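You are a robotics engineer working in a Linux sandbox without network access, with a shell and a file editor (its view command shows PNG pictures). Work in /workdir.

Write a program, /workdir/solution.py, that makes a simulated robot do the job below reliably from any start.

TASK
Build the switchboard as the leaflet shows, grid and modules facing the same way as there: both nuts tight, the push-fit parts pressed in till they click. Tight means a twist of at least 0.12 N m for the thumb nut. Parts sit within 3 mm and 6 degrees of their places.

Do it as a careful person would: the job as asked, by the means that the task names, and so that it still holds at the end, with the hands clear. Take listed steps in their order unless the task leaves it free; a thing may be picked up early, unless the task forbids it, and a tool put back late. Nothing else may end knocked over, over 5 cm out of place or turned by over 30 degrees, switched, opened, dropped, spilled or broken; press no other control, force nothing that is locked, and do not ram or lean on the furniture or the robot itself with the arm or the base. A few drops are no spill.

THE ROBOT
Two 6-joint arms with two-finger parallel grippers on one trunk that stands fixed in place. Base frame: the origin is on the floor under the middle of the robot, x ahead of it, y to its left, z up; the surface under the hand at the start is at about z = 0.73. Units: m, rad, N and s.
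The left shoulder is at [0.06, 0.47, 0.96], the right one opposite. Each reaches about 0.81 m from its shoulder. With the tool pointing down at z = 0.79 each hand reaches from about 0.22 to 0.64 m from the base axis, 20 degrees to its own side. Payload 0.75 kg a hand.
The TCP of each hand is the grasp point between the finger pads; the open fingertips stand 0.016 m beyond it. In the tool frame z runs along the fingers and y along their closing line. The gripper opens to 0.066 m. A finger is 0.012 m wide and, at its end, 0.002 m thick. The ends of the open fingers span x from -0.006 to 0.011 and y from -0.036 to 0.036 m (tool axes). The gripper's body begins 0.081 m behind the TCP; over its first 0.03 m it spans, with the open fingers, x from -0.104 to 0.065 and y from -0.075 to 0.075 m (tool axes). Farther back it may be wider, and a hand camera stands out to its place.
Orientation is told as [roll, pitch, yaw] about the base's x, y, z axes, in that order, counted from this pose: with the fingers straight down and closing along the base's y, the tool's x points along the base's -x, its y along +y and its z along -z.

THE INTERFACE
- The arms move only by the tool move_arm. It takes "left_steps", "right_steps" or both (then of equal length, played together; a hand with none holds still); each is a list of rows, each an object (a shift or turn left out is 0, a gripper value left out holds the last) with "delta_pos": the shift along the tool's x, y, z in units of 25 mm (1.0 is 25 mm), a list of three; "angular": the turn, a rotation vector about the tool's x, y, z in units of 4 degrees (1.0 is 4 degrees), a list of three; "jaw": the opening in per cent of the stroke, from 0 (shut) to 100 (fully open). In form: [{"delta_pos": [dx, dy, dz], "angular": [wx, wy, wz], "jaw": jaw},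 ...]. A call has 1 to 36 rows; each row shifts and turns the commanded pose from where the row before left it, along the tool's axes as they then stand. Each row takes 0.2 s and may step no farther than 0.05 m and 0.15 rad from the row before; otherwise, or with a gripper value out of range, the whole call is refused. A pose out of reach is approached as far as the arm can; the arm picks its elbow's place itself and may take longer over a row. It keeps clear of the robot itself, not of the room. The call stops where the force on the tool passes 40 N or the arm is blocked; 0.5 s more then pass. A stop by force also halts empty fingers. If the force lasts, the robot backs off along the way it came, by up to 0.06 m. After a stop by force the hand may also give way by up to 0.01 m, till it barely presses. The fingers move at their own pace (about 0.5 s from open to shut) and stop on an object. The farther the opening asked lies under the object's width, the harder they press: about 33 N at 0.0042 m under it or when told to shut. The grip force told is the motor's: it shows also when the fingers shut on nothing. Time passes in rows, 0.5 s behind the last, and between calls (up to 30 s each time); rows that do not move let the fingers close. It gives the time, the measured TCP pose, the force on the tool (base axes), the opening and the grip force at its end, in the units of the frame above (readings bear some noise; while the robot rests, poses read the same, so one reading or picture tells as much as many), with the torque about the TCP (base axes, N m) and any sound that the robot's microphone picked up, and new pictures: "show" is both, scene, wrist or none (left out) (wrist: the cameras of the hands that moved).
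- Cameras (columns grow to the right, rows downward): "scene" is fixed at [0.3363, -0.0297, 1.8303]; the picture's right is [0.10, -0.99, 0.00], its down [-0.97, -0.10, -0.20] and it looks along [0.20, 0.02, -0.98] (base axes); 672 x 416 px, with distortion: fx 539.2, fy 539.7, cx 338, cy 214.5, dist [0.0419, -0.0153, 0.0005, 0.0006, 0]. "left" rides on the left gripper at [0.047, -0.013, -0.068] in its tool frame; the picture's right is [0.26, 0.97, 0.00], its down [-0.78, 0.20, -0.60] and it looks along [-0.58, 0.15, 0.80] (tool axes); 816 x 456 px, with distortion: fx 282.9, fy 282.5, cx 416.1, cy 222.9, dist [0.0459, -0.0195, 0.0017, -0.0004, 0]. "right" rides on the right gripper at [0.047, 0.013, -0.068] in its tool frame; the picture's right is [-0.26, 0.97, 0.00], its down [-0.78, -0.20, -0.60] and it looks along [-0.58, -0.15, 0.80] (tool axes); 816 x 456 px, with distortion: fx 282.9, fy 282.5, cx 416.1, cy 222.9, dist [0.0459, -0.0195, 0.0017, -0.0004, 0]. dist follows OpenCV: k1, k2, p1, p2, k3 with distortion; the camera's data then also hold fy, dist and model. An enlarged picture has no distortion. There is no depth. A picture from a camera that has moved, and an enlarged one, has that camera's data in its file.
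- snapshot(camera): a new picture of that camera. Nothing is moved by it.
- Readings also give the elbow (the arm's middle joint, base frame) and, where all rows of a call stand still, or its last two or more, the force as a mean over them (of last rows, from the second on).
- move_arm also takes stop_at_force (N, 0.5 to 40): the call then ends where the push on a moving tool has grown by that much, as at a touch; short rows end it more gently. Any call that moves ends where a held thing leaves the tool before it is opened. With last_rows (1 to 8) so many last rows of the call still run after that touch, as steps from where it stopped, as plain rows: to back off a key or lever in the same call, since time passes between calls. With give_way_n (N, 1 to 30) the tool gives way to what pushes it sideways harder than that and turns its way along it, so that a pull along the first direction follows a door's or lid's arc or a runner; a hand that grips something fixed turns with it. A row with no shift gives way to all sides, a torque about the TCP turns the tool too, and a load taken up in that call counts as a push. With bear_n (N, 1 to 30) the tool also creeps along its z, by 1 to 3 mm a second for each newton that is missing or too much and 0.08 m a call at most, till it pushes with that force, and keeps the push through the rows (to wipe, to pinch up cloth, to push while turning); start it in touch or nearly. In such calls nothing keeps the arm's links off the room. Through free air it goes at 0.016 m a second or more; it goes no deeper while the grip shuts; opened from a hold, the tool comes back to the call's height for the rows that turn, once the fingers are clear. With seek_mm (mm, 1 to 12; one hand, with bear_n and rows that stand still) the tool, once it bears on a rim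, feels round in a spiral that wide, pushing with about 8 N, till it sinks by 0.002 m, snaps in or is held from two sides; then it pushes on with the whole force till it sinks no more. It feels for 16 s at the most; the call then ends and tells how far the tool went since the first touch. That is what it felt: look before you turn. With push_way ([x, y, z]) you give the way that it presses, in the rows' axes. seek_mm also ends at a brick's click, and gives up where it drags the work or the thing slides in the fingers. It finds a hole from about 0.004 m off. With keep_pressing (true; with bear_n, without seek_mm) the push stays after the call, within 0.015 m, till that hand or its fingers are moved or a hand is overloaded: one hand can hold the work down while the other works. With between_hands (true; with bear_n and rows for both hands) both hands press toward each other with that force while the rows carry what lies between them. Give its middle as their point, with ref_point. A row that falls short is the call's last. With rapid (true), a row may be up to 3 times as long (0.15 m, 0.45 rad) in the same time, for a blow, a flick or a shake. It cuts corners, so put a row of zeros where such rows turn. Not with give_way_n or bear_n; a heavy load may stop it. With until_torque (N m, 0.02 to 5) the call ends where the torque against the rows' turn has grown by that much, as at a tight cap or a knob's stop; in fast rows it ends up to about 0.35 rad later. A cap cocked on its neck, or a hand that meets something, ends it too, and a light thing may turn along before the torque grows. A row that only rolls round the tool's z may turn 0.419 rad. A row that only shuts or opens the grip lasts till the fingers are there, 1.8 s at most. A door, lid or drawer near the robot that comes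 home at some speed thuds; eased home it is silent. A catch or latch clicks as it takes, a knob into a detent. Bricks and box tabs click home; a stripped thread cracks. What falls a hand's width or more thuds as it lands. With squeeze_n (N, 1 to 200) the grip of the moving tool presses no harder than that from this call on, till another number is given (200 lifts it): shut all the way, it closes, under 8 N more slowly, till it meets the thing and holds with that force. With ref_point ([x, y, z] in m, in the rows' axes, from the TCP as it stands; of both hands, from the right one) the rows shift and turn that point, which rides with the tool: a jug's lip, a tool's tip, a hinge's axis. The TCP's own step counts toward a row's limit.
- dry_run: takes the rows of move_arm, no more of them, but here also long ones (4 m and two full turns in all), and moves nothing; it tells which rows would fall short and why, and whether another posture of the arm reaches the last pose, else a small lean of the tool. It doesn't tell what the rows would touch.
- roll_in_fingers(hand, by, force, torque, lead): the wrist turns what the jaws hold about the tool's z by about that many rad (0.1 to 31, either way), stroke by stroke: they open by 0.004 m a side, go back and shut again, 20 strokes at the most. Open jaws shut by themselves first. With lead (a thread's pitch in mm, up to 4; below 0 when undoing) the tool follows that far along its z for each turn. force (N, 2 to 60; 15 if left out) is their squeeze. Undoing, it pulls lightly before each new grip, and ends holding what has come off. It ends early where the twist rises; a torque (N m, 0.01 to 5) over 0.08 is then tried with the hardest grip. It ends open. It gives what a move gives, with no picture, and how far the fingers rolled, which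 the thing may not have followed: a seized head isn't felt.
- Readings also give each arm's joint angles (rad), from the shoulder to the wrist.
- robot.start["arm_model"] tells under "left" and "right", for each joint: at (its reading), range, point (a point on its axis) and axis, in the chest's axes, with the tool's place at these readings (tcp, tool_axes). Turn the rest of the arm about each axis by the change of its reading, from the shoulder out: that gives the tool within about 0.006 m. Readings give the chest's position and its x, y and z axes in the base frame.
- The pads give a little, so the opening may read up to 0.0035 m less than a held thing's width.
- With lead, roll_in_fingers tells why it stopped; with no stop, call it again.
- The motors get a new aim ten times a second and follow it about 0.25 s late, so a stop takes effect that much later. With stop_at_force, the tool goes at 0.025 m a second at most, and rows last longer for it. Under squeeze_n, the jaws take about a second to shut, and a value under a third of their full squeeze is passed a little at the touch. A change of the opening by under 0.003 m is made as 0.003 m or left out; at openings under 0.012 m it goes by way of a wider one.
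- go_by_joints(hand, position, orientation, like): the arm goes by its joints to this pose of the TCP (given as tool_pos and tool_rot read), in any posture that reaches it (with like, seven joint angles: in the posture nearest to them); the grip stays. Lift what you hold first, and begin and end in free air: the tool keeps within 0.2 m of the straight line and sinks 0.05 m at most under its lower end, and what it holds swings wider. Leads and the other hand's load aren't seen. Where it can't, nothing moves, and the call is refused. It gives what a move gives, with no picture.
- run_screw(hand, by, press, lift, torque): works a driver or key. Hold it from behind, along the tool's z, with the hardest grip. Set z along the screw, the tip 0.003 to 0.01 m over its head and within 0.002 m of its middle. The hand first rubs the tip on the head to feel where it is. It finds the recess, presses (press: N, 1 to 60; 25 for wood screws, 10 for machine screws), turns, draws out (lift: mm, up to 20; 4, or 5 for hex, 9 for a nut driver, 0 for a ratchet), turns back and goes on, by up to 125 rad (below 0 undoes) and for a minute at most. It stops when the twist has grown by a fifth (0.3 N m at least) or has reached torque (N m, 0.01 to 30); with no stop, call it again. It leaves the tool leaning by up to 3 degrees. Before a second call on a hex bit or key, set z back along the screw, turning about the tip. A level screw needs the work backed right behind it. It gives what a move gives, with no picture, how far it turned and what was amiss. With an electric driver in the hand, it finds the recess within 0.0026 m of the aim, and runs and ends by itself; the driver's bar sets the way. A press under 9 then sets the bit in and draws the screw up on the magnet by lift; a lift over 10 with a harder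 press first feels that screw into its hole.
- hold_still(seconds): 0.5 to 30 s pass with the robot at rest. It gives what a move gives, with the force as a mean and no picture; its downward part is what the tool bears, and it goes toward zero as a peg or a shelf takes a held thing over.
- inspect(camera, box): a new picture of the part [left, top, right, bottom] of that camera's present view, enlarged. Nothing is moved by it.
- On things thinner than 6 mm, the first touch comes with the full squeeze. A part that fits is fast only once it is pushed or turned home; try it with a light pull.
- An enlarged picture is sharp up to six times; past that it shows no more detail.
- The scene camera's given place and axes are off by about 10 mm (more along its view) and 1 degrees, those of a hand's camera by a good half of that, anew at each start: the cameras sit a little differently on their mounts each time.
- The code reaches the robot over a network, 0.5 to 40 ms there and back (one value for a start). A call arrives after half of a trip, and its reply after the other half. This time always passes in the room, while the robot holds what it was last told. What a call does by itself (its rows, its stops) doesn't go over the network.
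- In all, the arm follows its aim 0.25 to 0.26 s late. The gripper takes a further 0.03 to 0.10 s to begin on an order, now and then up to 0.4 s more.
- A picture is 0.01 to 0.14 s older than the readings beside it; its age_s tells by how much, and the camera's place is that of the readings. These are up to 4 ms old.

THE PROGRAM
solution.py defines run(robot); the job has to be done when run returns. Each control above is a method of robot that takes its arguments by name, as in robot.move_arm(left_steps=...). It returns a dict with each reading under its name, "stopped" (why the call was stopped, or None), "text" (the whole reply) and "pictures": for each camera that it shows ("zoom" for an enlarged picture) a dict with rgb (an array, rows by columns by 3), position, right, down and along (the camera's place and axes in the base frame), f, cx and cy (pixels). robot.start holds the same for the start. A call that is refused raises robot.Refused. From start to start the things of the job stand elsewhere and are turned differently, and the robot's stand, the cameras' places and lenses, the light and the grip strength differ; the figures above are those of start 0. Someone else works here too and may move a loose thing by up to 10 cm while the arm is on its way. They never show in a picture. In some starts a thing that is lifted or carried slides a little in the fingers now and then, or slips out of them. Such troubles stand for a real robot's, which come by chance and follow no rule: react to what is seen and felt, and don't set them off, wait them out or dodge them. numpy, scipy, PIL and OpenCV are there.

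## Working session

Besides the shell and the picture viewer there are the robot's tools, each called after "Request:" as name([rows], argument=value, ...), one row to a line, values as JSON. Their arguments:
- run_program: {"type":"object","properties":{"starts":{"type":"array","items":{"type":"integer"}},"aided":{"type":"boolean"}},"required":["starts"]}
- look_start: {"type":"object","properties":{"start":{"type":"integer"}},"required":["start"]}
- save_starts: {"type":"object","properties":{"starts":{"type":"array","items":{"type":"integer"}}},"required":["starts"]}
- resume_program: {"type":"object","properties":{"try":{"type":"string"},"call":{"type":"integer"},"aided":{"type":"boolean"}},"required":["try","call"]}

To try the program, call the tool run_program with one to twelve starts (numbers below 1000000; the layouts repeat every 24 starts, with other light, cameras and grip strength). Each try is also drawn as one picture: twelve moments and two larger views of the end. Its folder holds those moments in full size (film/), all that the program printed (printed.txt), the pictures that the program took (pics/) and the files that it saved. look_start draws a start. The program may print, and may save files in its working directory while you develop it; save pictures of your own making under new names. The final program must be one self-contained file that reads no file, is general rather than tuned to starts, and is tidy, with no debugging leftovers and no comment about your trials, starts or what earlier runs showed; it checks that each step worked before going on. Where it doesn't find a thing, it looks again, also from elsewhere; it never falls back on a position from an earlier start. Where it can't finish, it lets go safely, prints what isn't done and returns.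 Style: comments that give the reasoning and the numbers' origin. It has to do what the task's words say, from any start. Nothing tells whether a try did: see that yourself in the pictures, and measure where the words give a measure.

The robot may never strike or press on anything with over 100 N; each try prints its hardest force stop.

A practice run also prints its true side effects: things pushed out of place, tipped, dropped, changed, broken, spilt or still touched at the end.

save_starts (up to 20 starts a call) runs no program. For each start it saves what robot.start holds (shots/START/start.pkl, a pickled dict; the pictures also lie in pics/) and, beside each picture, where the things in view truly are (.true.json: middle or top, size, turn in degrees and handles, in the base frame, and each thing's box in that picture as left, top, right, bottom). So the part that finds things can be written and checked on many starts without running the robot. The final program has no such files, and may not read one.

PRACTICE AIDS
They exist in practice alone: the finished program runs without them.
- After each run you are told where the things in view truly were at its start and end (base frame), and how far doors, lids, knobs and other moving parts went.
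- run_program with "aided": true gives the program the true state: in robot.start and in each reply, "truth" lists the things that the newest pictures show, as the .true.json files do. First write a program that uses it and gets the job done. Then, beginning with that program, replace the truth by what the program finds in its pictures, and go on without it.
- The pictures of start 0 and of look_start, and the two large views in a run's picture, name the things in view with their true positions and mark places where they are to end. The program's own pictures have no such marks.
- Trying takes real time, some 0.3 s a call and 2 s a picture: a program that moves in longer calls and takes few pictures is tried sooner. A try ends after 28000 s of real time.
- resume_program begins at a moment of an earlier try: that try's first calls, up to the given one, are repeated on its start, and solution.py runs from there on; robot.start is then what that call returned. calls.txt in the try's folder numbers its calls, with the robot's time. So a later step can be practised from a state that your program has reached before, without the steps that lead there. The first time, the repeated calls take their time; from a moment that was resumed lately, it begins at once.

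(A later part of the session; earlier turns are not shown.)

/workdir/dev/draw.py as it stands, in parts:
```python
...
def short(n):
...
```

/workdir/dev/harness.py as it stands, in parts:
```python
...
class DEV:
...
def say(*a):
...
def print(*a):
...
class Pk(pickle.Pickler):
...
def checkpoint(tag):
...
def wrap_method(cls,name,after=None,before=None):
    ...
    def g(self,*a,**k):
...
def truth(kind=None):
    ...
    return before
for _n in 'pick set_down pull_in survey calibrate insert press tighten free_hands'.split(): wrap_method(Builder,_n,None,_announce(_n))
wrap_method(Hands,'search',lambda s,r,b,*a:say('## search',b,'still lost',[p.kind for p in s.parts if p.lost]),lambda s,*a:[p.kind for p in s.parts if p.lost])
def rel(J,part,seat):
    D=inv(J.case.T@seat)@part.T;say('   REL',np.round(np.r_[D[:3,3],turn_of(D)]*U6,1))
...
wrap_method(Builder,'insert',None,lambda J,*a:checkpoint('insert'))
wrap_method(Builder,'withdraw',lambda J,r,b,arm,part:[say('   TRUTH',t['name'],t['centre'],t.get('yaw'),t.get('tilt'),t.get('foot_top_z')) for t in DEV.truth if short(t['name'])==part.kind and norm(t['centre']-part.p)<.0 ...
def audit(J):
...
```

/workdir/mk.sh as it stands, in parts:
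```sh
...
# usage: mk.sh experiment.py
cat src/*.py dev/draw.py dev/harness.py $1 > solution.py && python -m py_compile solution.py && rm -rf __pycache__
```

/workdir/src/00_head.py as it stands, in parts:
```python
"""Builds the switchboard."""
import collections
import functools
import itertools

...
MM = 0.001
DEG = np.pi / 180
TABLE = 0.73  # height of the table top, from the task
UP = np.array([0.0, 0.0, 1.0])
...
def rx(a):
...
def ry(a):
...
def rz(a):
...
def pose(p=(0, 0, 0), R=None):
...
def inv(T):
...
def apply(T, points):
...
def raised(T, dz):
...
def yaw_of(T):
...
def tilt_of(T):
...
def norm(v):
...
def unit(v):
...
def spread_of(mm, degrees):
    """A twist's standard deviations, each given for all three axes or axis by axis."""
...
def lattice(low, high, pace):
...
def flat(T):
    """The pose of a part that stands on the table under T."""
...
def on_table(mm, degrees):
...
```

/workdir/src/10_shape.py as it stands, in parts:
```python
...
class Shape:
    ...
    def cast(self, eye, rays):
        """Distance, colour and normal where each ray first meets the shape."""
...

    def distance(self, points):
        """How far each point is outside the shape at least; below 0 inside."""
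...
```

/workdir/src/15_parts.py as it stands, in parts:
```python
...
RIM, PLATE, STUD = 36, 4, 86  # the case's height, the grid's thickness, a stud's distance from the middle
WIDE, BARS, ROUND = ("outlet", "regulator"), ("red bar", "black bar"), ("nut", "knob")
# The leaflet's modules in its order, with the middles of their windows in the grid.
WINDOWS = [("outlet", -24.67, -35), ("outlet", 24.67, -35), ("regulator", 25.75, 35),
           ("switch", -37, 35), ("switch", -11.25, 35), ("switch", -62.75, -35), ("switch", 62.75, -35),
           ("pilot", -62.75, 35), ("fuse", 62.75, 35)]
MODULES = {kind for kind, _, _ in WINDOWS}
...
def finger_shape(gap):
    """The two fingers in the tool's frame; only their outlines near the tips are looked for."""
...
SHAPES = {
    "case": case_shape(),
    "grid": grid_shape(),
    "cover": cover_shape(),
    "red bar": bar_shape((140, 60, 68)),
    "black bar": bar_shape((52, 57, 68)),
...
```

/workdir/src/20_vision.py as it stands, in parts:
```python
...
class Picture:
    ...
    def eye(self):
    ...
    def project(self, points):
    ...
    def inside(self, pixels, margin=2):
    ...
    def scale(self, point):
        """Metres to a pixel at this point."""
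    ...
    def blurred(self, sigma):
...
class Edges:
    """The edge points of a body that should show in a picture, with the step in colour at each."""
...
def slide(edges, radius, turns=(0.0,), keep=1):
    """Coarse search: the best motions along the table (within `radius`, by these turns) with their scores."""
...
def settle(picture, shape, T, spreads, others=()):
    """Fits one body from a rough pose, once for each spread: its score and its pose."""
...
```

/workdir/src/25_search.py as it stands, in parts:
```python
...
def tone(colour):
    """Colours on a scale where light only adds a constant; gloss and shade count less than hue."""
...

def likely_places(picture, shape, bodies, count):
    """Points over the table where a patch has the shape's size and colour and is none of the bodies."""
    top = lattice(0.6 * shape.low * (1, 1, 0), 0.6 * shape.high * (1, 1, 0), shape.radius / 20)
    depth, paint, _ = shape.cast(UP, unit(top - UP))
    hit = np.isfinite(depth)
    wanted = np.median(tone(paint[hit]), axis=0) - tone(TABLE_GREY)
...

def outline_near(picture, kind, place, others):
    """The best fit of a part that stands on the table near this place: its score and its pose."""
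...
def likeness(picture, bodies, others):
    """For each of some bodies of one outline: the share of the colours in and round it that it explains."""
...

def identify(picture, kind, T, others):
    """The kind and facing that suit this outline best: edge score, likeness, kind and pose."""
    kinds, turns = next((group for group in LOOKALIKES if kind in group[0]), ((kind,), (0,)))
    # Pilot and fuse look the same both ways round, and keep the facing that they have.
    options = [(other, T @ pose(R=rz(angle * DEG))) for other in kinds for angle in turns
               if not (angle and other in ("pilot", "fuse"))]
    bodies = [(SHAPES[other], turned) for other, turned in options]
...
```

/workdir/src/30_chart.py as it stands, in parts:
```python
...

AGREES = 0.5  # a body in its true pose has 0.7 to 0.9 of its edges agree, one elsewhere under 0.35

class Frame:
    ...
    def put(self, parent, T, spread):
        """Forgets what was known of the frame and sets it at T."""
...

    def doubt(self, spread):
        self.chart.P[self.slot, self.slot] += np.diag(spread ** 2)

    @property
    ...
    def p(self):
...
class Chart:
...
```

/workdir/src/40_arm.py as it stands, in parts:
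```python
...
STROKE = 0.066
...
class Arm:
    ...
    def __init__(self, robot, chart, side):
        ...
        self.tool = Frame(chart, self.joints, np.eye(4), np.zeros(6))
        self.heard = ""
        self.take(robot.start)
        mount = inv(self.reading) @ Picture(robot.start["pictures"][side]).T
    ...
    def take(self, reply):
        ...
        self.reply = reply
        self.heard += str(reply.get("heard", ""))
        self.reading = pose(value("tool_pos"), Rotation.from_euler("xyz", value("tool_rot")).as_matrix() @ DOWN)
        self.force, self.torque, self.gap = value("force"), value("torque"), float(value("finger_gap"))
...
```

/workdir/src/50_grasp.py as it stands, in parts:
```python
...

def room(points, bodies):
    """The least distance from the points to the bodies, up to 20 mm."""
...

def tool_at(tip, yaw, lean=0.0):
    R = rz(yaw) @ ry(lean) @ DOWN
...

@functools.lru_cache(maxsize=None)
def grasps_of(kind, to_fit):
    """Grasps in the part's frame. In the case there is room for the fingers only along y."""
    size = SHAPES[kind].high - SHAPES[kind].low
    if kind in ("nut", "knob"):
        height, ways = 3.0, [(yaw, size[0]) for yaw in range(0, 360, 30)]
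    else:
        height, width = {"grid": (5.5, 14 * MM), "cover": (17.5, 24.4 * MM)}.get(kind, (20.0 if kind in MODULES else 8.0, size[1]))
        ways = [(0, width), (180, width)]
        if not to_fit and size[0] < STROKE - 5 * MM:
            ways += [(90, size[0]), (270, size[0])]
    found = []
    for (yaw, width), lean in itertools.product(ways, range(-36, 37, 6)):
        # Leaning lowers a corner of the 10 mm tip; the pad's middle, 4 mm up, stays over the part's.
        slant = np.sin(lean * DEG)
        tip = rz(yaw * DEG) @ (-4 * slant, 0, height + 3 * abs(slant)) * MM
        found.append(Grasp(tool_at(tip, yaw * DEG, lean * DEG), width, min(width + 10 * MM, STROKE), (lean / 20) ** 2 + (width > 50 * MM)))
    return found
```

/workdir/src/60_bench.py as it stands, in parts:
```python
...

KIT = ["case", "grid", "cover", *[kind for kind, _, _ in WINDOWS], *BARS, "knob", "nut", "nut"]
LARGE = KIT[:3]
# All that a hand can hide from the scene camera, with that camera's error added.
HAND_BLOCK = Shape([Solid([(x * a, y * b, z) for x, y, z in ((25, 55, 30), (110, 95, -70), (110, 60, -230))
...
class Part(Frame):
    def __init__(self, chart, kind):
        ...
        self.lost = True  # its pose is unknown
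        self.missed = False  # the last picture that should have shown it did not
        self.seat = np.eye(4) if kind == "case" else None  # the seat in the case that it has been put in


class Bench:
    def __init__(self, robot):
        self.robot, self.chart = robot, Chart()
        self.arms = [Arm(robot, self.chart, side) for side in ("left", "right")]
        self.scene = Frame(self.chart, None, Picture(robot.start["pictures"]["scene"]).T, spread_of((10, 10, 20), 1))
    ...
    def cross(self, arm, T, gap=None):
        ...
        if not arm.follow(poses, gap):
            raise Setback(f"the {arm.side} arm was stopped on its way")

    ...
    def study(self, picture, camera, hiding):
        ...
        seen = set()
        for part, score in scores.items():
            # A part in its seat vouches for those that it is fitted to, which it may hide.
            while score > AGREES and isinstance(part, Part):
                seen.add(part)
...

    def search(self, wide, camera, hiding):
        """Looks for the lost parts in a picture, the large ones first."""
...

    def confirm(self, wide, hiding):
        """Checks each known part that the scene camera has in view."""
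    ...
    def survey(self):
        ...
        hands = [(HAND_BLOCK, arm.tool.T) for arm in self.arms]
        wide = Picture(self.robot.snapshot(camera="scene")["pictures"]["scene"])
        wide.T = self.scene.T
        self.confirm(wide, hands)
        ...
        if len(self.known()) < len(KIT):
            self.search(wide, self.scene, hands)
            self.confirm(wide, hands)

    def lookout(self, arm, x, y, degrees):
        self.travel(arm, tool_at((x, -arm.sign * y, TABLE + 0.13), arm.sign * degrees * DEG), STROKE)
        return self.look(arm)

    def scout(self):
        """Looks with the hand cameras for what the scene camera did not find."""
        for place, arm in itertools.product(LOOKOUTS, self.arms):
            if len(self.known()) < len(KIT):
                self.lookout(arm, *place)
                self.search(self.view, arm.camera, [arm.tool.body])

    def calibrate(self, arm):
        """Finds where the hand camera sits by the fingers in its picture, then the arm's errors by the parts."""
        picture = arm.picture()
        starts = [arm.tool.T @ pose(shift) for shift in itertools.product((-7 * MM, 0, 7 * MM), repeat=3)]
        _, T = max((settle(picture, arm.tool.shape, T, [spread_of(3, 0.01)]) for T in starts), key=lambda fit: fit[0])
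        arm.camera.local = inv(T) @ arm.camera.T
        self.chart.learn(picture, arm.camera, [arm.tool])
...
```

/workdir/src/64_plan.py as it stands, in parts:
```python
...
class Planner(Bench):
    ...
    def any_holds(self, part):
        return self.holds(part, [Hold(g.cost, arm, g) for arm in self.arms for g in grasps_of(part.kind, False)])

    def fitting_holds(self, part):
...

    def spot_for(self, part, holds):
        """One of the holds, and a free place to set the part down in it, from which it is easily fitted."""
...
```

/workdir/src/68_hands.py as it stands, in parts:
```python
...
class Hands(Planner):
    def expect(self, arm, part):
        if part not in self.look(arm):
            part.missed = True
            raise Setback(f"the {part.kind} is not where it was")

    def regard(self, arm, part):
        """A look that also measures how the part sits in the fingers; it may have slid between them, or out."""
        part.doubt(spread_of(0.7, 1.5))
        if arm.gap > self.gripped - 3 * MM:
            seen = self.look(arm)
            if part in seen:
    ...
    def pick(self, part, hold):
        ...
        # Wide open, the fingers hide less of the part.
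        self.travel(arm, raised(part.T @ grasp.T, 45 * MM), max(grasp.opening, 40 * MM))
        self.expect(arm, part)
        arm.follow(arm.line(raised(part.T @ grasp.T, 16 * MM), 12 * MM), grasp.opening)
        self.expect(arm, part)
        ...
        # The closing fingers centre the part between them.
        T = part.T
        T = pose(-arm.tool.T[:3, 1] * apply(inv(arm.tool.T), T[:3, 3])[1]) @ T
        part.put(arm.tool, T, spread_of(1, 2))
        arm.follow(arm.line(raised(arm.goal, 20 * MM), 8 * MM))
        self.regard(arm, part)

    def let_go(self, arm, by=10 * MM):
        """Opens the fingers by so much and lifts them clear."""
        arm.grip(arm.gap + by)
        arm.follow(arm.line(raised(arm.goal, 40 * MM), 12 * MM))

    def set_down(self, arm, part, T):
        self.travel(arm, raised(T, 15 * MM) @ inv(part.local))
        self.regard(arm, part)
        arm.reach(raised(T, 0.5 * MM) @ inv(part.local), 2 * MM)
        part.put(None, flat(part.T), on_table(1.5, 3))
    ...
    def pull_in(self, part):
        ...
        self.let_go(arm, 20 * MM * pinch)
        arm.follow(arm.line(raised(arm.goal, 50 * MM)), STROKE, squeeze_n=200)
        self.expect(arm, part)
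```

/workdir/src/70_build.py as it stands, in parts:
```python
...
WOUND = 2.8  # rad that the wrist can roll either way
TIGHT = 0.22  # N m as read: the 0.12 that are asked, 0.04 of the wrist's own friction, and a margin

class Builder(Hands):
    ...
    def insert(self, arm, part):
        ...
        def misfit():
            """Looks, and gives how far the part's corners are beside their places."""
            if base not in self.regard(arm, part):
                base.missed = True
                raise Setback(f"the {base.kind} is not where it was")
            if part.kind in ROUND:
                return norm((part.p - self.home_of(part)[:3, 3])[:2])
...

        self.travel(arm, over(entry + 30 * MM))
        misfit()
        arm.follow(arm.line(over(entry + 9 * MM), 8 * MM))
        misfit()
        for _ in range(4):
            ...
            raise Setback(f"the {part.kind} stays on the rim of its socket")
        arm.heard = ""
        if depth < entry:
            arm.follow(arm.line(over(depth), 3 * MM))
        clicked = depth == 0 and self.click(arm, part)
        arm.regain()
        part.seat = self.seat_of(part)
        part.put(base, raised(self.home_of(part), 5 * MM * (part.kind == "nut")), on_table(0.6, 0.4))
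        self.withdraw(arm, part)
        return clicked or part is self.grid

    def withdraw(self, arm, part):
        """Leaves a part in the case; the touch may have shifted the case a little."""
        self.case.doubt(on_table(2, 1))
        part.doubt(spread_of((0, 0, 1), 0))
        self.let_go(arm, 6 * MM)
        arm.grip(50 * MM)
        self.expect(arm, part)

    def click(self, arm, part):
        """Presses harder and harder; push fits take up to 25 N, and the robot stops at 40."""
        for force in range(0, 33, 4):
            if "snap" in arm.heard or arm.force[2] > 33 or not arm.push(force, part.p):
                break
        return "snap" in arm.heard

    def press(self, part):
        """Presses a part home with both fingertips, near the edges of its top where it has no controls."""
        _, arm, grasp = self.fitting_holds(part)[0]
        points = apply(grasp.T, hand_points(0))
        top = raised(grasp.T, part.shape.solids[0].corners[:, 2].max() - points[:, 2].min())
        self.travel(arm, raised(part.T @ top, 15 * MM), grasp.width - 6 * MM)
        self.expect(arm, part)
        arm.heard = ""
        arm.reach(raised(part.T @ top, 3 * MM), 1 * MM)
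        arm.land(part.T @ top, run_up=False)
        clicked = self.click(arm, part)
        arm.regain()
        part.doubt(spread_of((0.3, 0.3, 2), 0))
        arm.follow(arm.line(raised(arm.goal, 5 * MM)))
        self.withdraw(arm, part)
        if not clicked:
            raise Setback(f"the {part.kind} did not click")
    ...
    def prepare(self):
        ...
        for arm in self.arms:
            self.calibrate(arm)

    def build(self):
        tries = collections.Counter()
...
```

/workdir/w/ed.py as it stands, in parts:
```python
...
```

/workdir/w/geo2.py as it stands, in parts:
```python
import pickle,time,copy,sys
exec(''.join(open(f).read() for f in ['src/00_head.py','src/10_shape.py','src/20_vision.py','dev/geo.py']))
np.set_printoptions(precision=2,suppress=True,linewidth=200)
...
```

View /workdir/w/a.png

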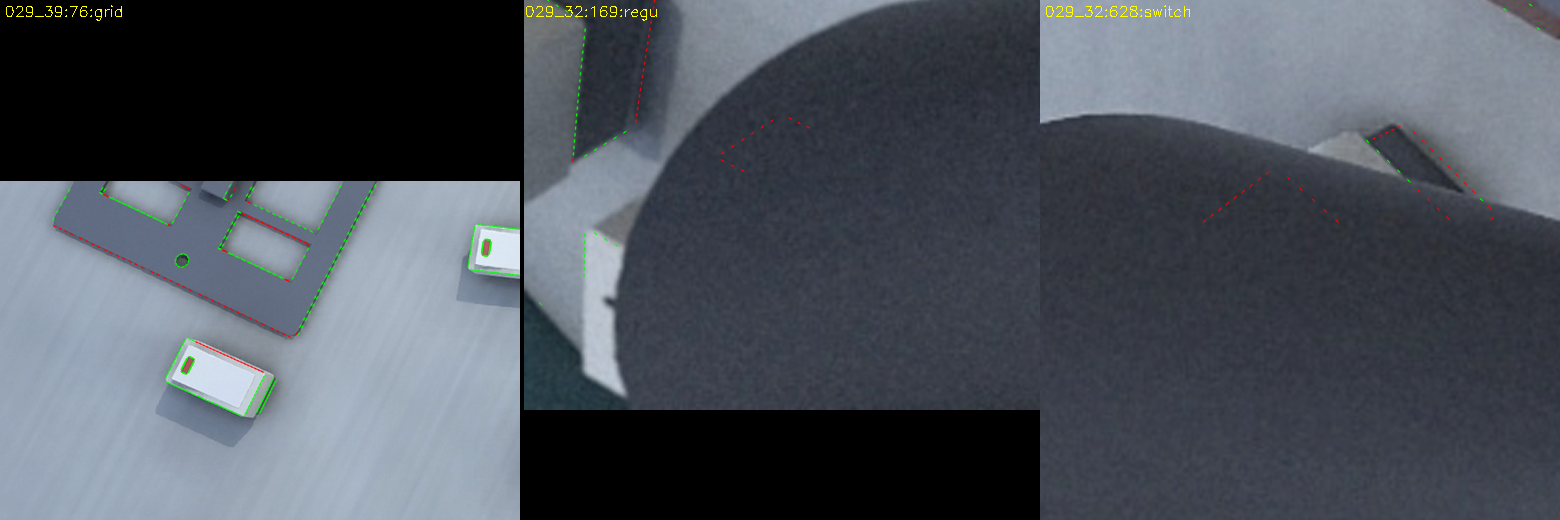

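```bash
cd /workdir && export OMP_NUM_THREADS=1; python - <<'E'
exec(open('/workdir/w/ed.py').read())
sub('src/00_head.py','import collections\n','import collections\nimport contextlib\n')
sub('src/30_chart.py','''AGREES = 0.5  # a body in its true pose has 0.7 to 0.9 of its edges agree, one elsewhere under 0.35''',
'''AGREES = 0.47  # a body in its true pose scores 0.6 to 0.9, one that is 9 mm off 0.1 to 0.4''',
'''    def doubt(self, spread):
        self.chart.P[self.slot, self.slot] += np.diag(spread ** 2)
''','''    def doubt(self, spread, axes=np.eye(3)):
        """Adds to the frame's uncertainty, along the table's axes or those given."""
        R = np.kron(np.eye(2), self.T[:3, :3].T @ axes)
        self.chart.P[self.slot, self.slot] += R * spread ** 2 @ R.T
''')
sub('src/10_shape.py','''    def distance(self, points):''','''    def lying(self, up):
        """The pose in which the shape lies on the origin with this direction of its own pointing up."""
        R = ry(-np.arctan2(np.hypot(*up[:2]), up[2])) @ rz(-np.arctan2(up[1], up[0]))
        return pose(-np.r_[R[:2] @ self.middle, (self.hull @ R[2]).min()], R)

    def distance(self, points):''')
room=open('src/50_grasp.py').read();room=room[room.index('def room'):room.index('def tool_at')]
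sub('src/50_grasp.py',room,'')
open('src/10_shape.py','a').write(room)
sub('src/25_search.py','''def likely_places(picture, shape, bodies, count):
    """Points over the table where a patch has the shape's size and colour and is none of the bodies."""
    top = lattice(0.6 * shape.low * (1, 1, 0), 0.6 * shape.high * (1, 1, 0), shape.radius / 20)
    depth, paint, _ = shape.cast(UP, unit(top - UP))
''','''def likely_places(picture, shape, bodies, count, side=UP):
    """Points over the table where a patch has the size and colour of the shape's side and is none of the bodies."""
    top = lattice(0.6 * shape.low * (1, 1, 0), 0.6 * shape.high * (1, 1, 0), shape.radius / 20)
    depth, paint = shape.cast(UP, unit(top - UP))[0], shape.cast(side, unit(top - side))[1]
''',
'''def outline_near(''','''def changed_places(picture, earlier, shape, bodies, near, count):
    """Points on table and bodies round `near` where a patch of the shape's size differs from an earlier picture."""
    change = tone(picture.blurred(1)) - tone(earlier.blurred(1))
    change = np.clip(norm(change - np.median(change, axis=(0, 1))), 0.04, 0.25) - 0.04
    change = cv2.GaussianBlur(change, (0, 0), shape.radius / 2.5 / picture.scale(near))
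    rows, columns = np.nonzero((change >= cv2.dilate(change, np.ones((9, 9)))) & (change > 0.01))
    if not len(rows):
        return []
    rays = picture.rays(np.c_[columns, rows])
    points = picture.eye + rays * cast(picture.eye, rays, bodies)[0][:, None]
    return points[np.argsort(-change[rows, columns] / (1 + (norm(points - near) / 0.15) ** 2))[:count]]


def outline_near(''')
open('src/25_search.py','a').write('''def lodged(shape, T, eye, bodies):
    """The pose slid along the line of sight until the shape rests on what is behind it."""
    middle, points = apply(T, shape.middle), apply(T, np.vstack([shape.hull, shape.points[::3]]))
    ray = unit(middle - eye)
    ahead = min(cast(eye, ray[None], bodies)[0][0] - norm(middle - eye), (TABLE - points[:, 2].min()) / ray[2])
    steps = ahead - np.arange(0, 0.07, 1.5 * MM)
    return pose(ray * next((step for step in steps if room(points + step * ray, bodies) > -1.5 * MM), 0)) @ T


def tumbled_near(picture, kind, place, bodies, hiding):
    """The best fit of a part that lies anyhow and on anything near this place: edge score, likeness and pose."""
    shape, others, found = SHAPES[kind], bodies + hiding, []
    for up in itertools.product((0, 1) if kind in ROUND else (-1, 0, 1), (0,) if kind in ROUND else (-1, 0, 1), (-1, 0, 1)):
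        # A nut is the same both ways up; the wide plates can only come to lie a little aslant.
        if not any(up) or up[2] < {"nut": 0, "grid": 1, "cover": 1, "case": 1}.get(kind, -1):
            continue
        rest = shape.lying((up[0], up[1], 6 if kind in LARGE else up[2]))
        for yaw in [0] if kind in ROUND and not up[0] else range(0, 360, 30):
            R = rz(yaw * DEG) @ rest[:3, :3]
            T = lodged(shape, pose(place - R @ shape.middle, R), picture.eye, bodies)
            slid = slide(Edges(picture, shape, T, others), 8 * MM + 0.4 * shape.radius, np.array([-10, 0, 10]) * DEG)
            found += [(score, D @ T) for score, D in slid]
    fits = [(0.0, 0.0, None)]
    for _, T in sorted(found, key=lambda f: -f[0])[:16]:
        for degrees in 12, 5:
            T = lodged(shape, settle(picture, shape, T, [spread_of(degrees / 4, degrees)], others)[1], picture.eye, bodies)
        score, T = settle(picture, shape, T, [spread_of(1, 2)], others)
        fits.append((score, likeness(picture, [(shape, T)], others)[0], T))
    return max(fits, key=lambda fit: fit[0] + fit[1])


''')
sub('src/15_parts.py','''WIDE, BARS, ROUND = ("outlet", "regulator"), ("red bar", "black bar"), ("nut", "knob")
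''','''LARGE, BARS = ("case", "grid", "cover"), ("red bar", "black bar")
WIDE, ROUND = ("outlet", "regulator"), ("nut", "knob")
''')
open('src/50_grasp.py','a').write('''@functools.lru_cache(maxsize=None)
def tumbling_grasps(kind):
    """Grasps from all sides. Taken leaning one way and set down leaning the other, a part is turned over."""
    shape, found = SHAPES[kind], []
    middle = 21 * MM * UP if kind in MODULES else shape.middle
    closings = [rz(yaw * DEG) for yaw in range(0, 360, 30 if kind in ROUND else 90)] + [rx(np.pi / 2), rx(-np.pi / 2)]
    for closing, lean in itertools.product(closings, np.arange(0, 360, 7.5)):
        R = closing @ ry(lean * DEG) @ DOWN
        # The tips go 13 mm past the part's surface, but not beyond its middle.
        tip = middle - R[:, 2] * max(0.0, 1 / (np.abs(R[:, 2]) / (shape.high - middle)).max() - 13 * MM)
        a, b = (1 - shape.cast(tip - 3 * MM * R[:, 2] + way, -way[None])[0][0] for way in (R[:, 1], -R[:, 1]))
        if a + b < STROKE - 5 * MM:
            T = pose(tip + R[:, 1] * (a - b) / 2 - R @ TIP, R)
            found.append(Grasp(T, a + b, min(a + b + 12 * MM, STROKE), 3 + (a + b > 50 * MM)))
    return found


def sides_up(kind, grasp):
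    """The directions in the part that can point up while it stands on the table in this grasp."""
    across, along = grasp.T[:3, 1], grasp.T[:3, 2]
    axes = rz(np.arctan2(across[1], across[0]) * (kind in ROUND and abs(across[2]) < 0.5)).T
    # Beyond 53 degrees of lean the hand camera would touch the table.
    return [tuple(up.round(6) + 0.0) for up in np.vstack([axes, -axes]) if abs(up @ across) < 0.3 and -up @ along > 0.6]


def short_of(T, distance):
    """The tool's pose so far back along the steepest way on which the fingers pass a part."""
    return pose(distance * unit(UP - T[2, 1] * T[:3, 1])) @ T


''')
sub('src/60_bench.py','''KIT = ["case", "grid", "cover", *[kind for kind, _, _ in WINDOWS], *BARS, "knob", "nut", "nut"]
LARGE = KIT[:3]
''','''KIT = [*LARGE, *[kind for kind, _, _ in WINDOWS], *BARS, "knob", "nut", "nut"]
''',
'''        self.missed = False  # the last''','''        self.fallen = False  # it may lie anyhow, and on other parts
        self.earlier = None  # the last scene picture from before it was lost
        self.score = 0.0  # how well it agreed with the last picture that had it in view
        self.missed = False  # the last''',
'''        for part, score in scores.items():
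''','''        for part, score in scores.items():
            part.score = score
''')
s=open('src/60_bench.py').read()
s=s[:s.index('    def search(self')]+'''    def adopt(self, part, T, camera):
        part.lost = part.missed = False
        part.put(None, T, spread_of(10, 6) if part.fallen else on_table(50, 10))
        if part.fallen and apply(T, part.shape.hull)[:, 2].min() < TABLE + 2 * MM:
            part.put(None, T, spread_of((10, 10, 0.7), 4))
        self.chart.tie(part, camera)

    def search(self, wide, camera, hiding):
        """Looks for the lost parts in a picture, the large ones first and the fallen ones last."""
        def lost(kind):
            return next((part for part in self.parts if part.lost and not part.fallen and part.kind == kind), None)
        for wanted in filter(lost, dict.fromkeys(KIT)):
            shape = SHAPES[wanted]
            for place in likely_places(wide, shape, self.bodies() + hiding, 14):
                if not lost(wanted):
                    break
                picture = self.zoom(wide, place, 1.3 * shape.radius) if camera is self.scene else wide
                score, T = outline_near(picture, wanted, place, self.bodies() + hiding)
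                if score < 0.3 or picture.scale(place) > 1.2 * MM:
                    continue
                score, share, kind, T = identify(picture, wanted, T, self.bodies() + hiding)
                if lost(kind) and convincing(score, share) and room(apply(T, shape.points), self.bodies()) > -2 * MM:
                    self.adopt(lost(kind), T, camera)
        for part in self.parts:
            if part.lost and part.fallen:
                self.search_fallen(part, wide, camera, hiding)

    def search_fallen(self, part, wide, camera, hiding):
        shape, bodies, fits = part.shape, self.bodies(), []
        places = list(changed_places(self.overview, part.earlier, shape, bodies, part.p, 3)) if part.earlier else []
        for side in UP, -UP:
            places += [place for place in likely_places(wide, shape, bodies + hiding, 3, side)
                       if all(norm(np.cross(place - other, unit(place - wide.eye))) > 0.012 for other in places)]
        for place in places:
            picture = self.zoom(wide, place, 1.3 * shape.radius) if camera is self.scene else wide
            if picture.inside(picture.project(place)) and picture.scale(place) < 1.2 * MM:
                fits.append((*tumbled_near(picture, part.kind, place, bodies, hiding), picture))
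                if sum(fits[-1][:2]) > 1.45:
                    break
        score, share, T, picture = max(fits, key=lambda fit: fit[0] + fit[1], default=(0, 0, None, None))
        if convincing(score, share):
            if tilt_of(T) < 15 * DEG and room(apply(flat(T), shape.points), bodies) > 0:
                part.fallen = False
                T = settle(picture, shape, lodged(shape, self.levelled(shape, T), picture.eye, []), [on_table(2, 2)], bodies + hiding)[1]
                T = identify(picture, part.kind, T, bodies + hiding, alone=True)[3]
            self.adopt(part, T, camera)

'''.replace('self.levelled(shape, T)','pose(apply(T, shape.middle) - shape.middle, rz(yaw_of(T)))')+s[s.index('    def confirm('):]
open('src/60_bench.py','w').write(s)
sub('src/25_search.py','''def identify(picture, kind, T, others):
    """The kind and facing that suit this outline best: edge score, likeness, kind and pose."""
''','''def convincing(score, share):
    """True parts score 0.6 and more and have a likeness of 0.5 and more; false ones 0.5 and 0.3."""
    return score > 0.52 and share > 0.35 and score + share > 1.05


def identify(picture, kind, T, others, alone=False):
    """The kind (or this one alone) and facing that suit an outline best: edge score, likeness, kind and pose."""
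''','for other in kinds for angle in turns\n','for other in ([kind] if alone else kinds) for angle in turns\n')
sub('src/60_bench.py','''        wide = Picture(self.robot.snapshot(camera="scene")["pictures"]["scene"])
''','''        wide = self.overview = Picture(self.robot.snapshot(camera="scene")["pictures"]["scene"])
''','''            self.search(wide, self.scene, hands)
            self.confirm(wide, hands)

    def lookout(self, arm, x, y, degrees):
        self.travel(arm, tool_at((x, -arm.sign * y, TABLE + 0.13), arm.sign * degrees * DEG), STROKE)
        return self.look(arm)
''','''            self.search(wide, self.scene, hands)
            self.confirm(wide, hands)
        for part in self.known():
            part.earlier = wide

    def lookout(self, arm, x, y, degrees, height=0.13):
        self.travel(arm, tool_at((x, -arm.sign * y, TABLE + height), arm.sign * degrees * DEG), STROKE)
        return self.look(arm)

    def examine(self, part):
        """Looks closely at a fallen part, or for it where it fell; the scene camera cannot tell its height."""
        middle = apply(part.T, part.shape.middle)
        arm = min(self.arms, key=lambda a: norm(middle - a.stand.p))
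        out = (middle - arm.stand.p)[:2]
        x, y = arm.stand.p[:2] + unit(out) * np.clip(norm(out) - 0.02, 0.26, 0.56)
        height = 0.14 if part.lost else middle[2] - TABLE + 0.075
        if part not in self.lookout(arm, max(x, 0.28), -arm.sign * y, arm.sign * np.arctan2(out[1], out[0]) / DEG, height):
            part.lost = True
            self.search_fallen(part, self.view, arm.camera, [arm.tool.body])
''')
s=open('src/64_plan.py').read()
s=s[:s.index('    def spot_for(')]+'''    def next_holds(self, part, up):
        """The holds that take a part further when this side of it is up: into its seat, or onto a better side."""
        if up[2] > 0.5:
            return self.fitting_holds(part)
        return [Hold(0, arm, grasp) for grasp in tumbling_grasps(part.kind) for ups in [sides_up(part.kind, grasp)]
                if up in ups and max(other[2] for other in ups) > up[2] for arm in self.arms]

    def spot_for(self, part, holds):
        """One of the holds, and a free place to set the part down in it, from which it is easily taken further."""
        taken = [apply(T, shape.points) for shape, T in self.bodies(part)]
        taken += [self.lane(large) for large in self.parts[:3] if self.is_far(large)]
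        spare = cKDTree(np.vstack(taken)[:, :2]).query(SPOTS[:, :2])[0] - norm(part.shape.high[:2])
        spots, spare = SPOTS[spare > 0.018], spare[spare > 0.018]
        places = np.array([pose(spot, rz(angle * DEG)) for spot in spots for angle in range(0, 360, 30)]).reshape(-1, 4, 4)
        # Short ways, the scene camera's view (the middle) and room for the fingers are preferred.
        liking = 2 * norm(spots - part.p) + 2 * np.abs(spots[:, 1]) + 100 * np.maximum(0, 0.035 + 0.03 * part.fallen - spare)
        # Just beyond the case both arms can work, so that place is kept for handing parts over.
        liking += 4 * (norm(spots - WORKPLACE[:3, 3] - (0.125, 0.02, 0)) < 0.12)
        able = collections.defaultdict(list)
        for hold in holds:
            for up in sides_up(part.kind, hold.grasp):
                able[up].append(hold)
        for up in sorted(able, key=lambda up: -up[2]):
            poses, holds = places @ part.shape.lying(up), able[up][:60]
            now = np.array([hold.cost + strain(hold.arm, poses @ hold.grasp.T) for hold in holds])
            later = np.full(len(poses), 15.0)
            for hold in self.next_holds(part, up):
                later = np.minimum(later, hold.cost + strain(hold.arm, poses @ hold.grasp.T))
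            costs = now.min(0) + later + np.repeat(liking, 12)
            for index in np.argsort(costs)[:200]:
                for k in np.argsort(now[:, index])[:3]:
                    grasp = holds[k].grasp
                    if now[k, index] + crowding(poses[index] @ grasp.T, grasp.opening, self.bodies(part)) < np.inf:
                        return holds[k], poses[index]
        raise Setback(f"there is no free place for the {part.kind}")


'''
open('src/64_plan.py','w').write(s)
sub('src/64_plan.py','''        return self.holds(part, [Hold(g.cost, arm, g) for arm in self.arms for g in grasps_of(part.kind, False)])
''','''        """The holds for moving a part; those from all sides only if it is fallen or hard to get at."""
        holds = [] if part.fallen else [Hold(g.cost, arm, g) for arm in self.arms for g in grasps_of(part.kind, False)]
        return self.holds(part, holds) or self.holds(part, [
            Hold(g.cost + 3 * (1 + down), arm, g) for g in tumbling_grasps(part.kind)
            for down in [(part.T @ g.T)[2, 2]] if down < -0.5 for arm in self.arms])
''')
s=open('src/68_hands.py').read()
s=s[:s.index('    def expect(')]+'''    def expect(self, arm, part):
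        """Looks at a part. If it agrees poorly, it or the case that it is in may have been nudged."""
        seen = self.look(arm)
        if part not in seen or part.score < 0.6:
            (part if part.parent is None else self.case).doubt(on_table(5, 3))
            if part not in self.study(self.view, arm.camera, [arm.tool.body]):
                part.missed = True
                raise Setback(f"the {part.kind} is not where it was")

'''+s[s.index('    def regard('):]
open('src/68_hands.py','w').write(s)
sub('src/68_hands.py','''        part.doubt(spread_of(0.7, 1.5))
''','''        part.doubt(spread_of((0.7, 0.2, 0.7), (0.7, 1.5, 0.7)), arm.tool.T[:3, :3])
''','raised(part.T @ grasp.T, 45 * MM)','short_of(part.T @ grasp.T, 45 * MM)','raised(part.T @ grasp.T, 16 * MM)','short_of(part.T @ grasp.T, 16 * MM)',
'''        T = part.T
        T = pose(-arm.tool.T[:3, 1] * apply(inv(arm.tool.T), T[:3, 3])[1]) @ T
        part.put(arm.tool, T, spread_of(1, 2))
''','''        aside = apply(inv(arm.tool.T) @ part.T @ grasp.T, TIP)[1]
        part.put(arm.tool, pose(-aside * arm.tool.T[:3, 1]) @ part.T, spread_of(1, 2))
''','''        self.regard(arm, part)
        arm.reach(raised(T, 0.5 * MM) @ inv(part.local), 2 * MM)
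        part.put(None, flat(part.T), on_table(1.5, 3))
        self.let_go(arm)
        self.look(arm)
''','''        try:
            self.regard(arm, part)
        except Setback:
            part.fallen = True
        arm.reach(raised(T, 0.5 * MM) @ inv(part.local), 2 * MM)
        part.put(None, flat(part.T), on_table(1.5, 3))
        # How a fallen part has come to lie, and which way it faces, is looked at afresh.
        part.lost = part.fallen
        self.let_go(arm)
        self.look(arm)
''')
E
python - <<'E'
exec(open('/workdir/w/lib.py').read())
for k in 'outlet','switch','regulator','knob','nut','red bar':
    G=tumbling_grasps(k);print(k,len(G),sorted({round(g.width*1e3) for g in G}),collections.Counter(len(sides_up(k,g)) for g in G))
E
```

```text
outlet 288 [30, 44, 45] Counter({1: 216, 2: 72})
switch 288 [23, 31, 32, 33, 34, 44] Counter({1: 216, 2: 72})all:1133: RuntimeWarning: invalid value encountered in scalar subtract
Traceback (most recent call last):
  File "<stdin>", line 3, in <module>
OverflowError: cannot convert float infinity to integer
```

```bash
cd /workdir && export OMP_NUM_THREADS=1; python - <<'E'
exec(open('/workdir/w/ed.py').read())
sub('src/00_head.py','import contextlib\n','')
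sub('src/50_grasp.py','''    closings = [''','''    half = shape.solids[0].corners.max(0) - middle
    closings = [''','(np.abs(R[:, 2]) / (shape.high - middle))','(np.abs(R[:, 2]) / half)')
sub('src/40_arm.py','''        self.heard = ""
''','''        self.clicked = False  # a push fit was heard to snap, and not to pop out again
''','''        self.heard += str(reply.get("heard", ""))
''','''        heard = str(reply.get("heard", ""))
        if "snap" in heard or "pop" in heard:
            self.clicked = heard.rfind("snap") > heard.rfind("pop")
''')
sub('src/70_build.py','''        self.travel(arm, over(entry + 30 * MM))
        misfit()
''','''        self.travel(arm, over(entry + 30 * MM))
        arm.clicked = False
        misfit()
''','''            if base not in self.regard(arm, part):
                base.missed = True
                raise Setback(f"the {base.kind} is not where it was")
''','''            self.verify(arm, base, self.regard(arm, part))
''')
s=open('src/70_build.py').read()
s=s[:s.index('        arm.heard = ""\n        if depth')]+'''        if depth < entry:
            arm.follow(arm.line(over(depth), 3 * MM))
        if depth == 0:
            self.click(arm, part)
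        arm.regain()
        part.seat = self.seat_of(part)
        self.withdraw(arm, part, arm.clicked or part is self.grid)
        return arm.clicked or part is self.grid

    def withdraw(self, arm, part, home):
        """Leaves a part in the case, at home or above it; the touch may have shifted the case a little."""
        part.put(self.base_of(part), self.home_of(part), spread_of((0.6, 0.6, 0.2), (0.1, 0.1, 0.4)))
        if not home:
            part.put(part.parent, raised(part.T, (5 if part.kind == "nut" else 2) * MM), spread_of((0.6, 0.6, 2), 1))
        self.case.doubt(on_table(2, 1))
        self.let_go(arm, 6 * MM)
        arm.grip(50 * MM)
        self.expect(arm, part)

    def click(self, arm, part):
        """Presses harder and harder; push fits take up to 25 N, and the robot stops at 40."""
        for force in range(0, 33, 4):
            if arm.clicked or arm.force[2] > 33 or not arm.push(force, part.p):
                break

    def press(self, part):
        """Presses a part home with both fingertips, near the edges of its top where it has no controls."""
        _, arm, grasp = self.fitting_holds(part)[0]
        facing = min(turns_of(part.kind, np.eye(4)), key=lambda F: strain(arm, part.T @ F @ grasp.T))
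        points = apply(grasp.T, hand_points(0))
        top = facing @ raised(grasp.T, part.shape.solids[0].corners[:, 2].max() - points[:, 2].min())
        self.travel(arm, raised(part.T @ top, 15 * MM), grasp.width - 7 * MM)
        self.expect(arm, part)
        arm.clicked = False
        arm.reach(raised(part.T @ top, 3 * MM), 1 * MM)
        arm.land(part.T @ top, run_up=False)
        self.click(arm, part)
        arm.regain()
        arm.follow(arm.line(raised(arm.goal, 5 * MM)))
        self.withdraw(arm, part, arm.clicked)
        if not arm.clicked:
            raise Setback(f"the {part.kind} did not click")

    def tighten(self, nut):
        """Runs a nut down in strokes of nearly a turn, about seven of them, and then tightens it."""
        arm = min(self.arms, key=lambda a: norm(nut.p - a.stand.p))

        def astride(wrist, inward=0.0):
            T = pose(self.home_of(nut)[:3, 3] + UP * (3.5 * MM + TIP[2]), DOWN)
            return T @ pose(R=rz(wrist - arm.sign * arm.angles_for(T)[5])) @ pose((-inward, 0, 0))

        def straddle(T):
            if arm.miss(T) > 1.3 * MM and not arm.reach(T, 0.8 * MM):
                raise Setback("the fingers did not get round the nut")
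            arm.regain()

        def release():
            arm.grip(30 * MM, squeeze_n=200)
            self.case.doubt(on_table(1.5, 1))
            nut.doubt(spread_of((0, 0, 0.6), 0))
            self.expect(arm, nut)

        self.travel(arm, raised(astride(-WOUND), 20 * MM), 30 * MM)
        self.expect(arm, nut)
        snug = tight = False
        for _ in range(14):
            if snug or self.height_of(nut) < 0.15 * MM:
                # The wrist's axis runs near the pads' edge; under the full twist the nut needs their middle.
                straddle(astride(min(arm.sign * arm.aim[5], WOUND - 0.8), 2.5 * MM))
                tight = self.twist(arm)
                release()
                if tight:
                    break
            straddle(astride(arm.sign * arm.aim[5]))
            arm.roll(-WOUND - arm.sign * arm.aim[5])
            straddle(astride(-WOUND))
            # A light grip lets the pads slip before the fast stroke could strip the thread.
            arm.grip(0, squeeze_n=16)
            snug = not arm.roll(2 * WOUND, 0.4 if self.height_of(nut) > 1.3 * MM else 0.2, until_torque=0.06)
            release()
        self.let_go(arm, 0)
        if not tight or self.height_of(nut) > 1.5 * MM:
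            raise Setback("the nut did not come tight on the grid")

    def twist(self, arm):
        """Turns a nut in small steps with the full grip; a seated one resists by about 1 N m a radian."""
        arm.grip(0, squeeze_n=200)
        torques = []
        # The pads slip over the knurl's corners and bite again on its flats; under 13 mm they are sliding off.
        while len(torques) < 15 and sum(torques[-3:]) < 3 * TIGHT and arm.gap > 13 * MM:
            arm.roll(0.05)
            torques.append(arm.torque[2])
        return sum(torques[-3:]) >= 3 * TIGHT

    def advance(self):
        """Does the leaflet's next step, or one thing that has to come before it."""
        for part in self.loose():
            if part.fallen:
                return self.move_aside([part])
        kind, seat = self.to_do[0]
        part = next((part for part in self.known() if part.seat is seat), None)
        done = False
        if part is None:
            parts = [part for part in self.known() if part.kind == kind and part.parent is None]
            if not parts or self.case.lost or self.case.missed:
                raise Setback(f"the {'case' if parts else kind} is not to be seen")
            for large in self.case, parts[0]:
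                if large.kind in LARGE and self.is_far(large):
                    others = self.in_the_way(large)
                    return self.move_aside(others) if others else self.pull_in(large)
            options = [(hold, part) for part in parts for hold in self.holds(part, self.fitting_holds(part))[:1]]
            hold, part = min(options, key=lambda option: option[0].cost, default=(None, None))
            if not hold or hold.cost > 5:
                return self.move_aside(parts)
            self.pick(part, hold)
            part.fallen = False
            done = self.insert(hold.arm, part)
        if not done:
            (self.tighten if kind == "nut" else self.press)(part)
        self.to_do.pop(0)

    def free_hands(self):
        """After a setback: lifts the hands clear, and sets down what they still hold."""
        for arm in self.arms:
            part = self.held(arm)
            if part and arm.gap > self.gripped - 4 * MM:
                arm.follow(arm.line(raised(arm.goal, 30 * MM), 8 * MM))
                hold = Hold(0, arm, Grasp(inv(part.local), arm.gap, arm.gap + 12 * MM, 0))
                self.set_down(arm, part, self.spot_for(part, [hold])[1])
            elif arm not in self.parked:
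                if part:
                    part.mislay()
                self.let_go(arm, 6 * MM)

    def prepare(self):
        self.survey()
        for arm in self.arms:
            self.calibrate(arm)
        self.scout()

    def build(self):
        tries, setback = collections.Counter(), None
        while self.to_do and tries[len(self.to_do)] < 40:
            tries[len(self.to_do)] += 1
            try:
                if setback:
                    self.free_hands()
                self.survey()
                for part in self.parts:
                    if part.fallen:
                        self.examine(part)
                self.scout()
                self.advance()
                setback = None
            except Setback as error:
                setback = error
                print(f"Setback: {setback}.")
                tries[len(self.to_do)] += 4
        for arm in self.arms:
            self.park(arm)


'''
open('src/70_build.py','w').write(s)
sub('src/70_build.py','''            self.calibrate(arm)
        self.scout()
''','''            self.calibrate(arm)
''','TIGHT = 0.22  # N m as read:','TIGHT = 0.19  # N m, as a mean of three readings:')
sub('src/68_hands.py','''    def expect(self, arm, part):
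        """Looks at a part. If it agrees poorly, it or the case that it is in may have been nudged."""
        seen = self.look(arm)
''','''    def expect(self, arm, part):
        self.verify(arm, part, self.look(arm))

    def verify(self, arm, part, seen):
        """If a part agrees poorly with the last picture, it or the case that it is in may have been nudged."""
''','arm.grip(arm.gap + by)','arm.grip(arm.gap + by, squeeze_n=200)','STROKE, squeeze_n=200)','STROKE)')
sub('src/60_bench.py','''that it has been put in
''','''that it has been put in

    def mislay(self):
        """Notes that the part has fallen, somewhere near its last pose."""
        self.put(None, self.T, np.zeros(6))
        self.lost, self.fallen, self.seat = True, True, None
''','''            raise Setback(f"the {arm.side} arm was stopped on its way")''','''            raise Setback(f"the {load.kind} slipped out of the fingers" if load and arm.gap < 5 * MM
                          else f"the {arm.side} arm was stopped on its way")''')
sub('dev/harness.py',"tighten free_hands'","tighten free_hands examine'",
"wrap_method(Builder,'withdraw',lambda J,r,b,arm,part:","wrap_method(Builder,'withdraw',lambda J,r,b,arm,part,home:",
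'def rel(J','''_tn=tumbled_near
def tumbled_near(picture,kind,place,bodies,hiding):
    t0=time.process_time();r=_tn(picture,kind,place,bodies,hiding);DEV.npic+=1
    tr=[t for t in DEV.truth if short(t['name'])==kind and norm((t['centre']-place)[:2])<.05]
    say('   tumbled',DEV.npic,kind,np.round(place*1e3),'%d %d'%(r[0]*100,r[1]*100),*([np.round(apply(r[2],SHAPES[kind].middle)*1e3),'tilt %d'%(tilt_of(r[2])/DEG)] if r[2] is not None else []),'TRUE',[(t['centre'],t.get('tilt')) for t in tr],'%.0fs'%(time.process_time()-t0))
    d={k:v for k,v in picture.__dict__.items() if k!='blurs'};d['rgb']=d['rgb'].astype(np.uint8)
    name=lambda sh:next((k for k,v in SHAPES.items() if v is sh),'block' if sh is HAND_BLOCK else next((a.gap for a in DEV.job.arms if a.tool.shape is sh),None))
    pickle.dump(dict(pic=d,kind=kind,place=place,bodies=[(name(s),T) for s,T in bodies],hiding=[(name(s),T) for s,T in hiding],truth=tr,result=r),open('tn_%04d_%d.pkl'%(DEV.calls,DEV.npic),'wb'))
    return r
def rel(J''')
E
cat > w/drop.py <<'E'
def toss(J,part,rng,over=None):
    holds=J.any_holds(part)
    if not holds: return False
    hold=holds[0];arm=hold.arm;J.pick(part,hold)
    tip=apply(arm.goal,TIP)
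    if over is not None: tip[:2]=over
    tip[2]=TABLE+(.085 if over is None else .1)
    best=None
    for k in range(200):
        T=tool_at(tip,rng.uniform(-3.14,3.14),rng.choice([-1,1])*rng.uniform(.5,1.1))
        if strain(arm,T)<3 and room(apply(T,hand_points(.06)),J.bodies(part))>.01: best=T;break
    if best is None: best=raised(arm.goal,.04)
    J.travel(arm,best);arm.grip(STROKE);part.mislay();say('## TOSSED',part.kind)
    return True
def recover(J,part):
    setback=None
    for n in range(7):
        try:
            if setback: J.free_hands()
            J.survey();truth(part.kind.split()[0] if part.kind in('knob','regulator','pilot','fuse')+BARS else None)
            if part.fallen: J.examine(part)
            if not part.fallen: audit(J);say('## RECOVERED',part.kind,n);return True
            if part.lost: J.scout()
            if part.lost: break
            checkpoint('right');J.move_aside([part]);setback=None
        except Setback as e: setback=e;say('SETBACK',e)
    say('## FAILED',part.kind);part.fallen=False
    if setback: J.free_hands()
def main(robot):
    J=DEV.job=Builder(robot);J.prepare();J.survey();J.scout()
    rng=np.random.default_rng(int(abs(robot.start['left_tool_pos'][0]*1e4+robot.start['pictures']['scene']['f']*100)))
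    for kind in rng.permutation(['knob','nut',rng.choice(BARS),'outlet','regulator','switch',rng.choice(['pilot','fuse'])]):
        part=next((p for p in J.loose() if p.kind==kind),None)
        try:
            if not part or not toss(J,part,rng): continue
        except Setback as e: say('SETBACK',e);J.free_hands()
        if not recover(J,part) and part.lost: break
        if DEV.t>800: break
E
./mk.sh w/drop.py; cat > w/t1.py <<'E'
exec(open('w/show.py').read().split("if __name__")[0])
for run,call,kind,c in ('029_start34',800,'regulator',(.429,-.167,.752)),('029_start34',824,'regulator',(.429,-.167,.752)),('029_start38',133,'outlet',(.414,.096,.752)),('029_start38',157,'outlet',(.414,.096,.752)),('029_start35',1398,'knob',(.425,-.217,.737)),('029_start35',1391,'knob',(.425,-.217,.737)):
    l=next(l for l in load(run) if 'pic' in l and l['call']==call);pic=getpic(run,l)
    B=[(SHAPES[n],T) for n,T,s in l['parts'] if n and norm(T[:3,3]-c)>.03];F=[(finger_shape(l['gap']),l['tool'])] if l['gap'] is not None else []
    t=time.time();s,sh,T=tumbled_near(pic,kind,np.array(c),B,F)
    print(run,call,pic.inside(pic.project(np.array(c))),s,sh,apply(T,SHAPES[kind].middle)*1e3,tilt_of(T)/DEG,time.time()-t)
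E
python w/t1.py
```

```text
029_start34 800 True 0.7951205778232359 0.8216051749308487 [ 425.45 -164.38  752.14] 90.10113227508516 8.549715995788574
029_start34 824 True 0.6787129422809397 0.7798345398475586 [ 420.98 -164.56  757.28] 93.13272277946973 8.192445516586304
029_start38 133 True 0.9591126878192313 0.7783328486307648 [413.57  94.74 752.94] 90.60315052288342 6.306151866912842
029_start38 157 True 0.9284920134996338 0.6424211837589614 [413.63  94.87 751.69] 89.64264800472259 7.166908264160156
029_start35 1398 True 0.8050153379046017 0.8232167335933065 [ 426.78 -215.82  740.83] 155.8307785474358 1.4655497074127197
029_start35 1391 True 0.7718623651672143 0.6675932630290049 [ 427.63 -217.17  740.17] 160.62388588189708 1.5202131271362305
```

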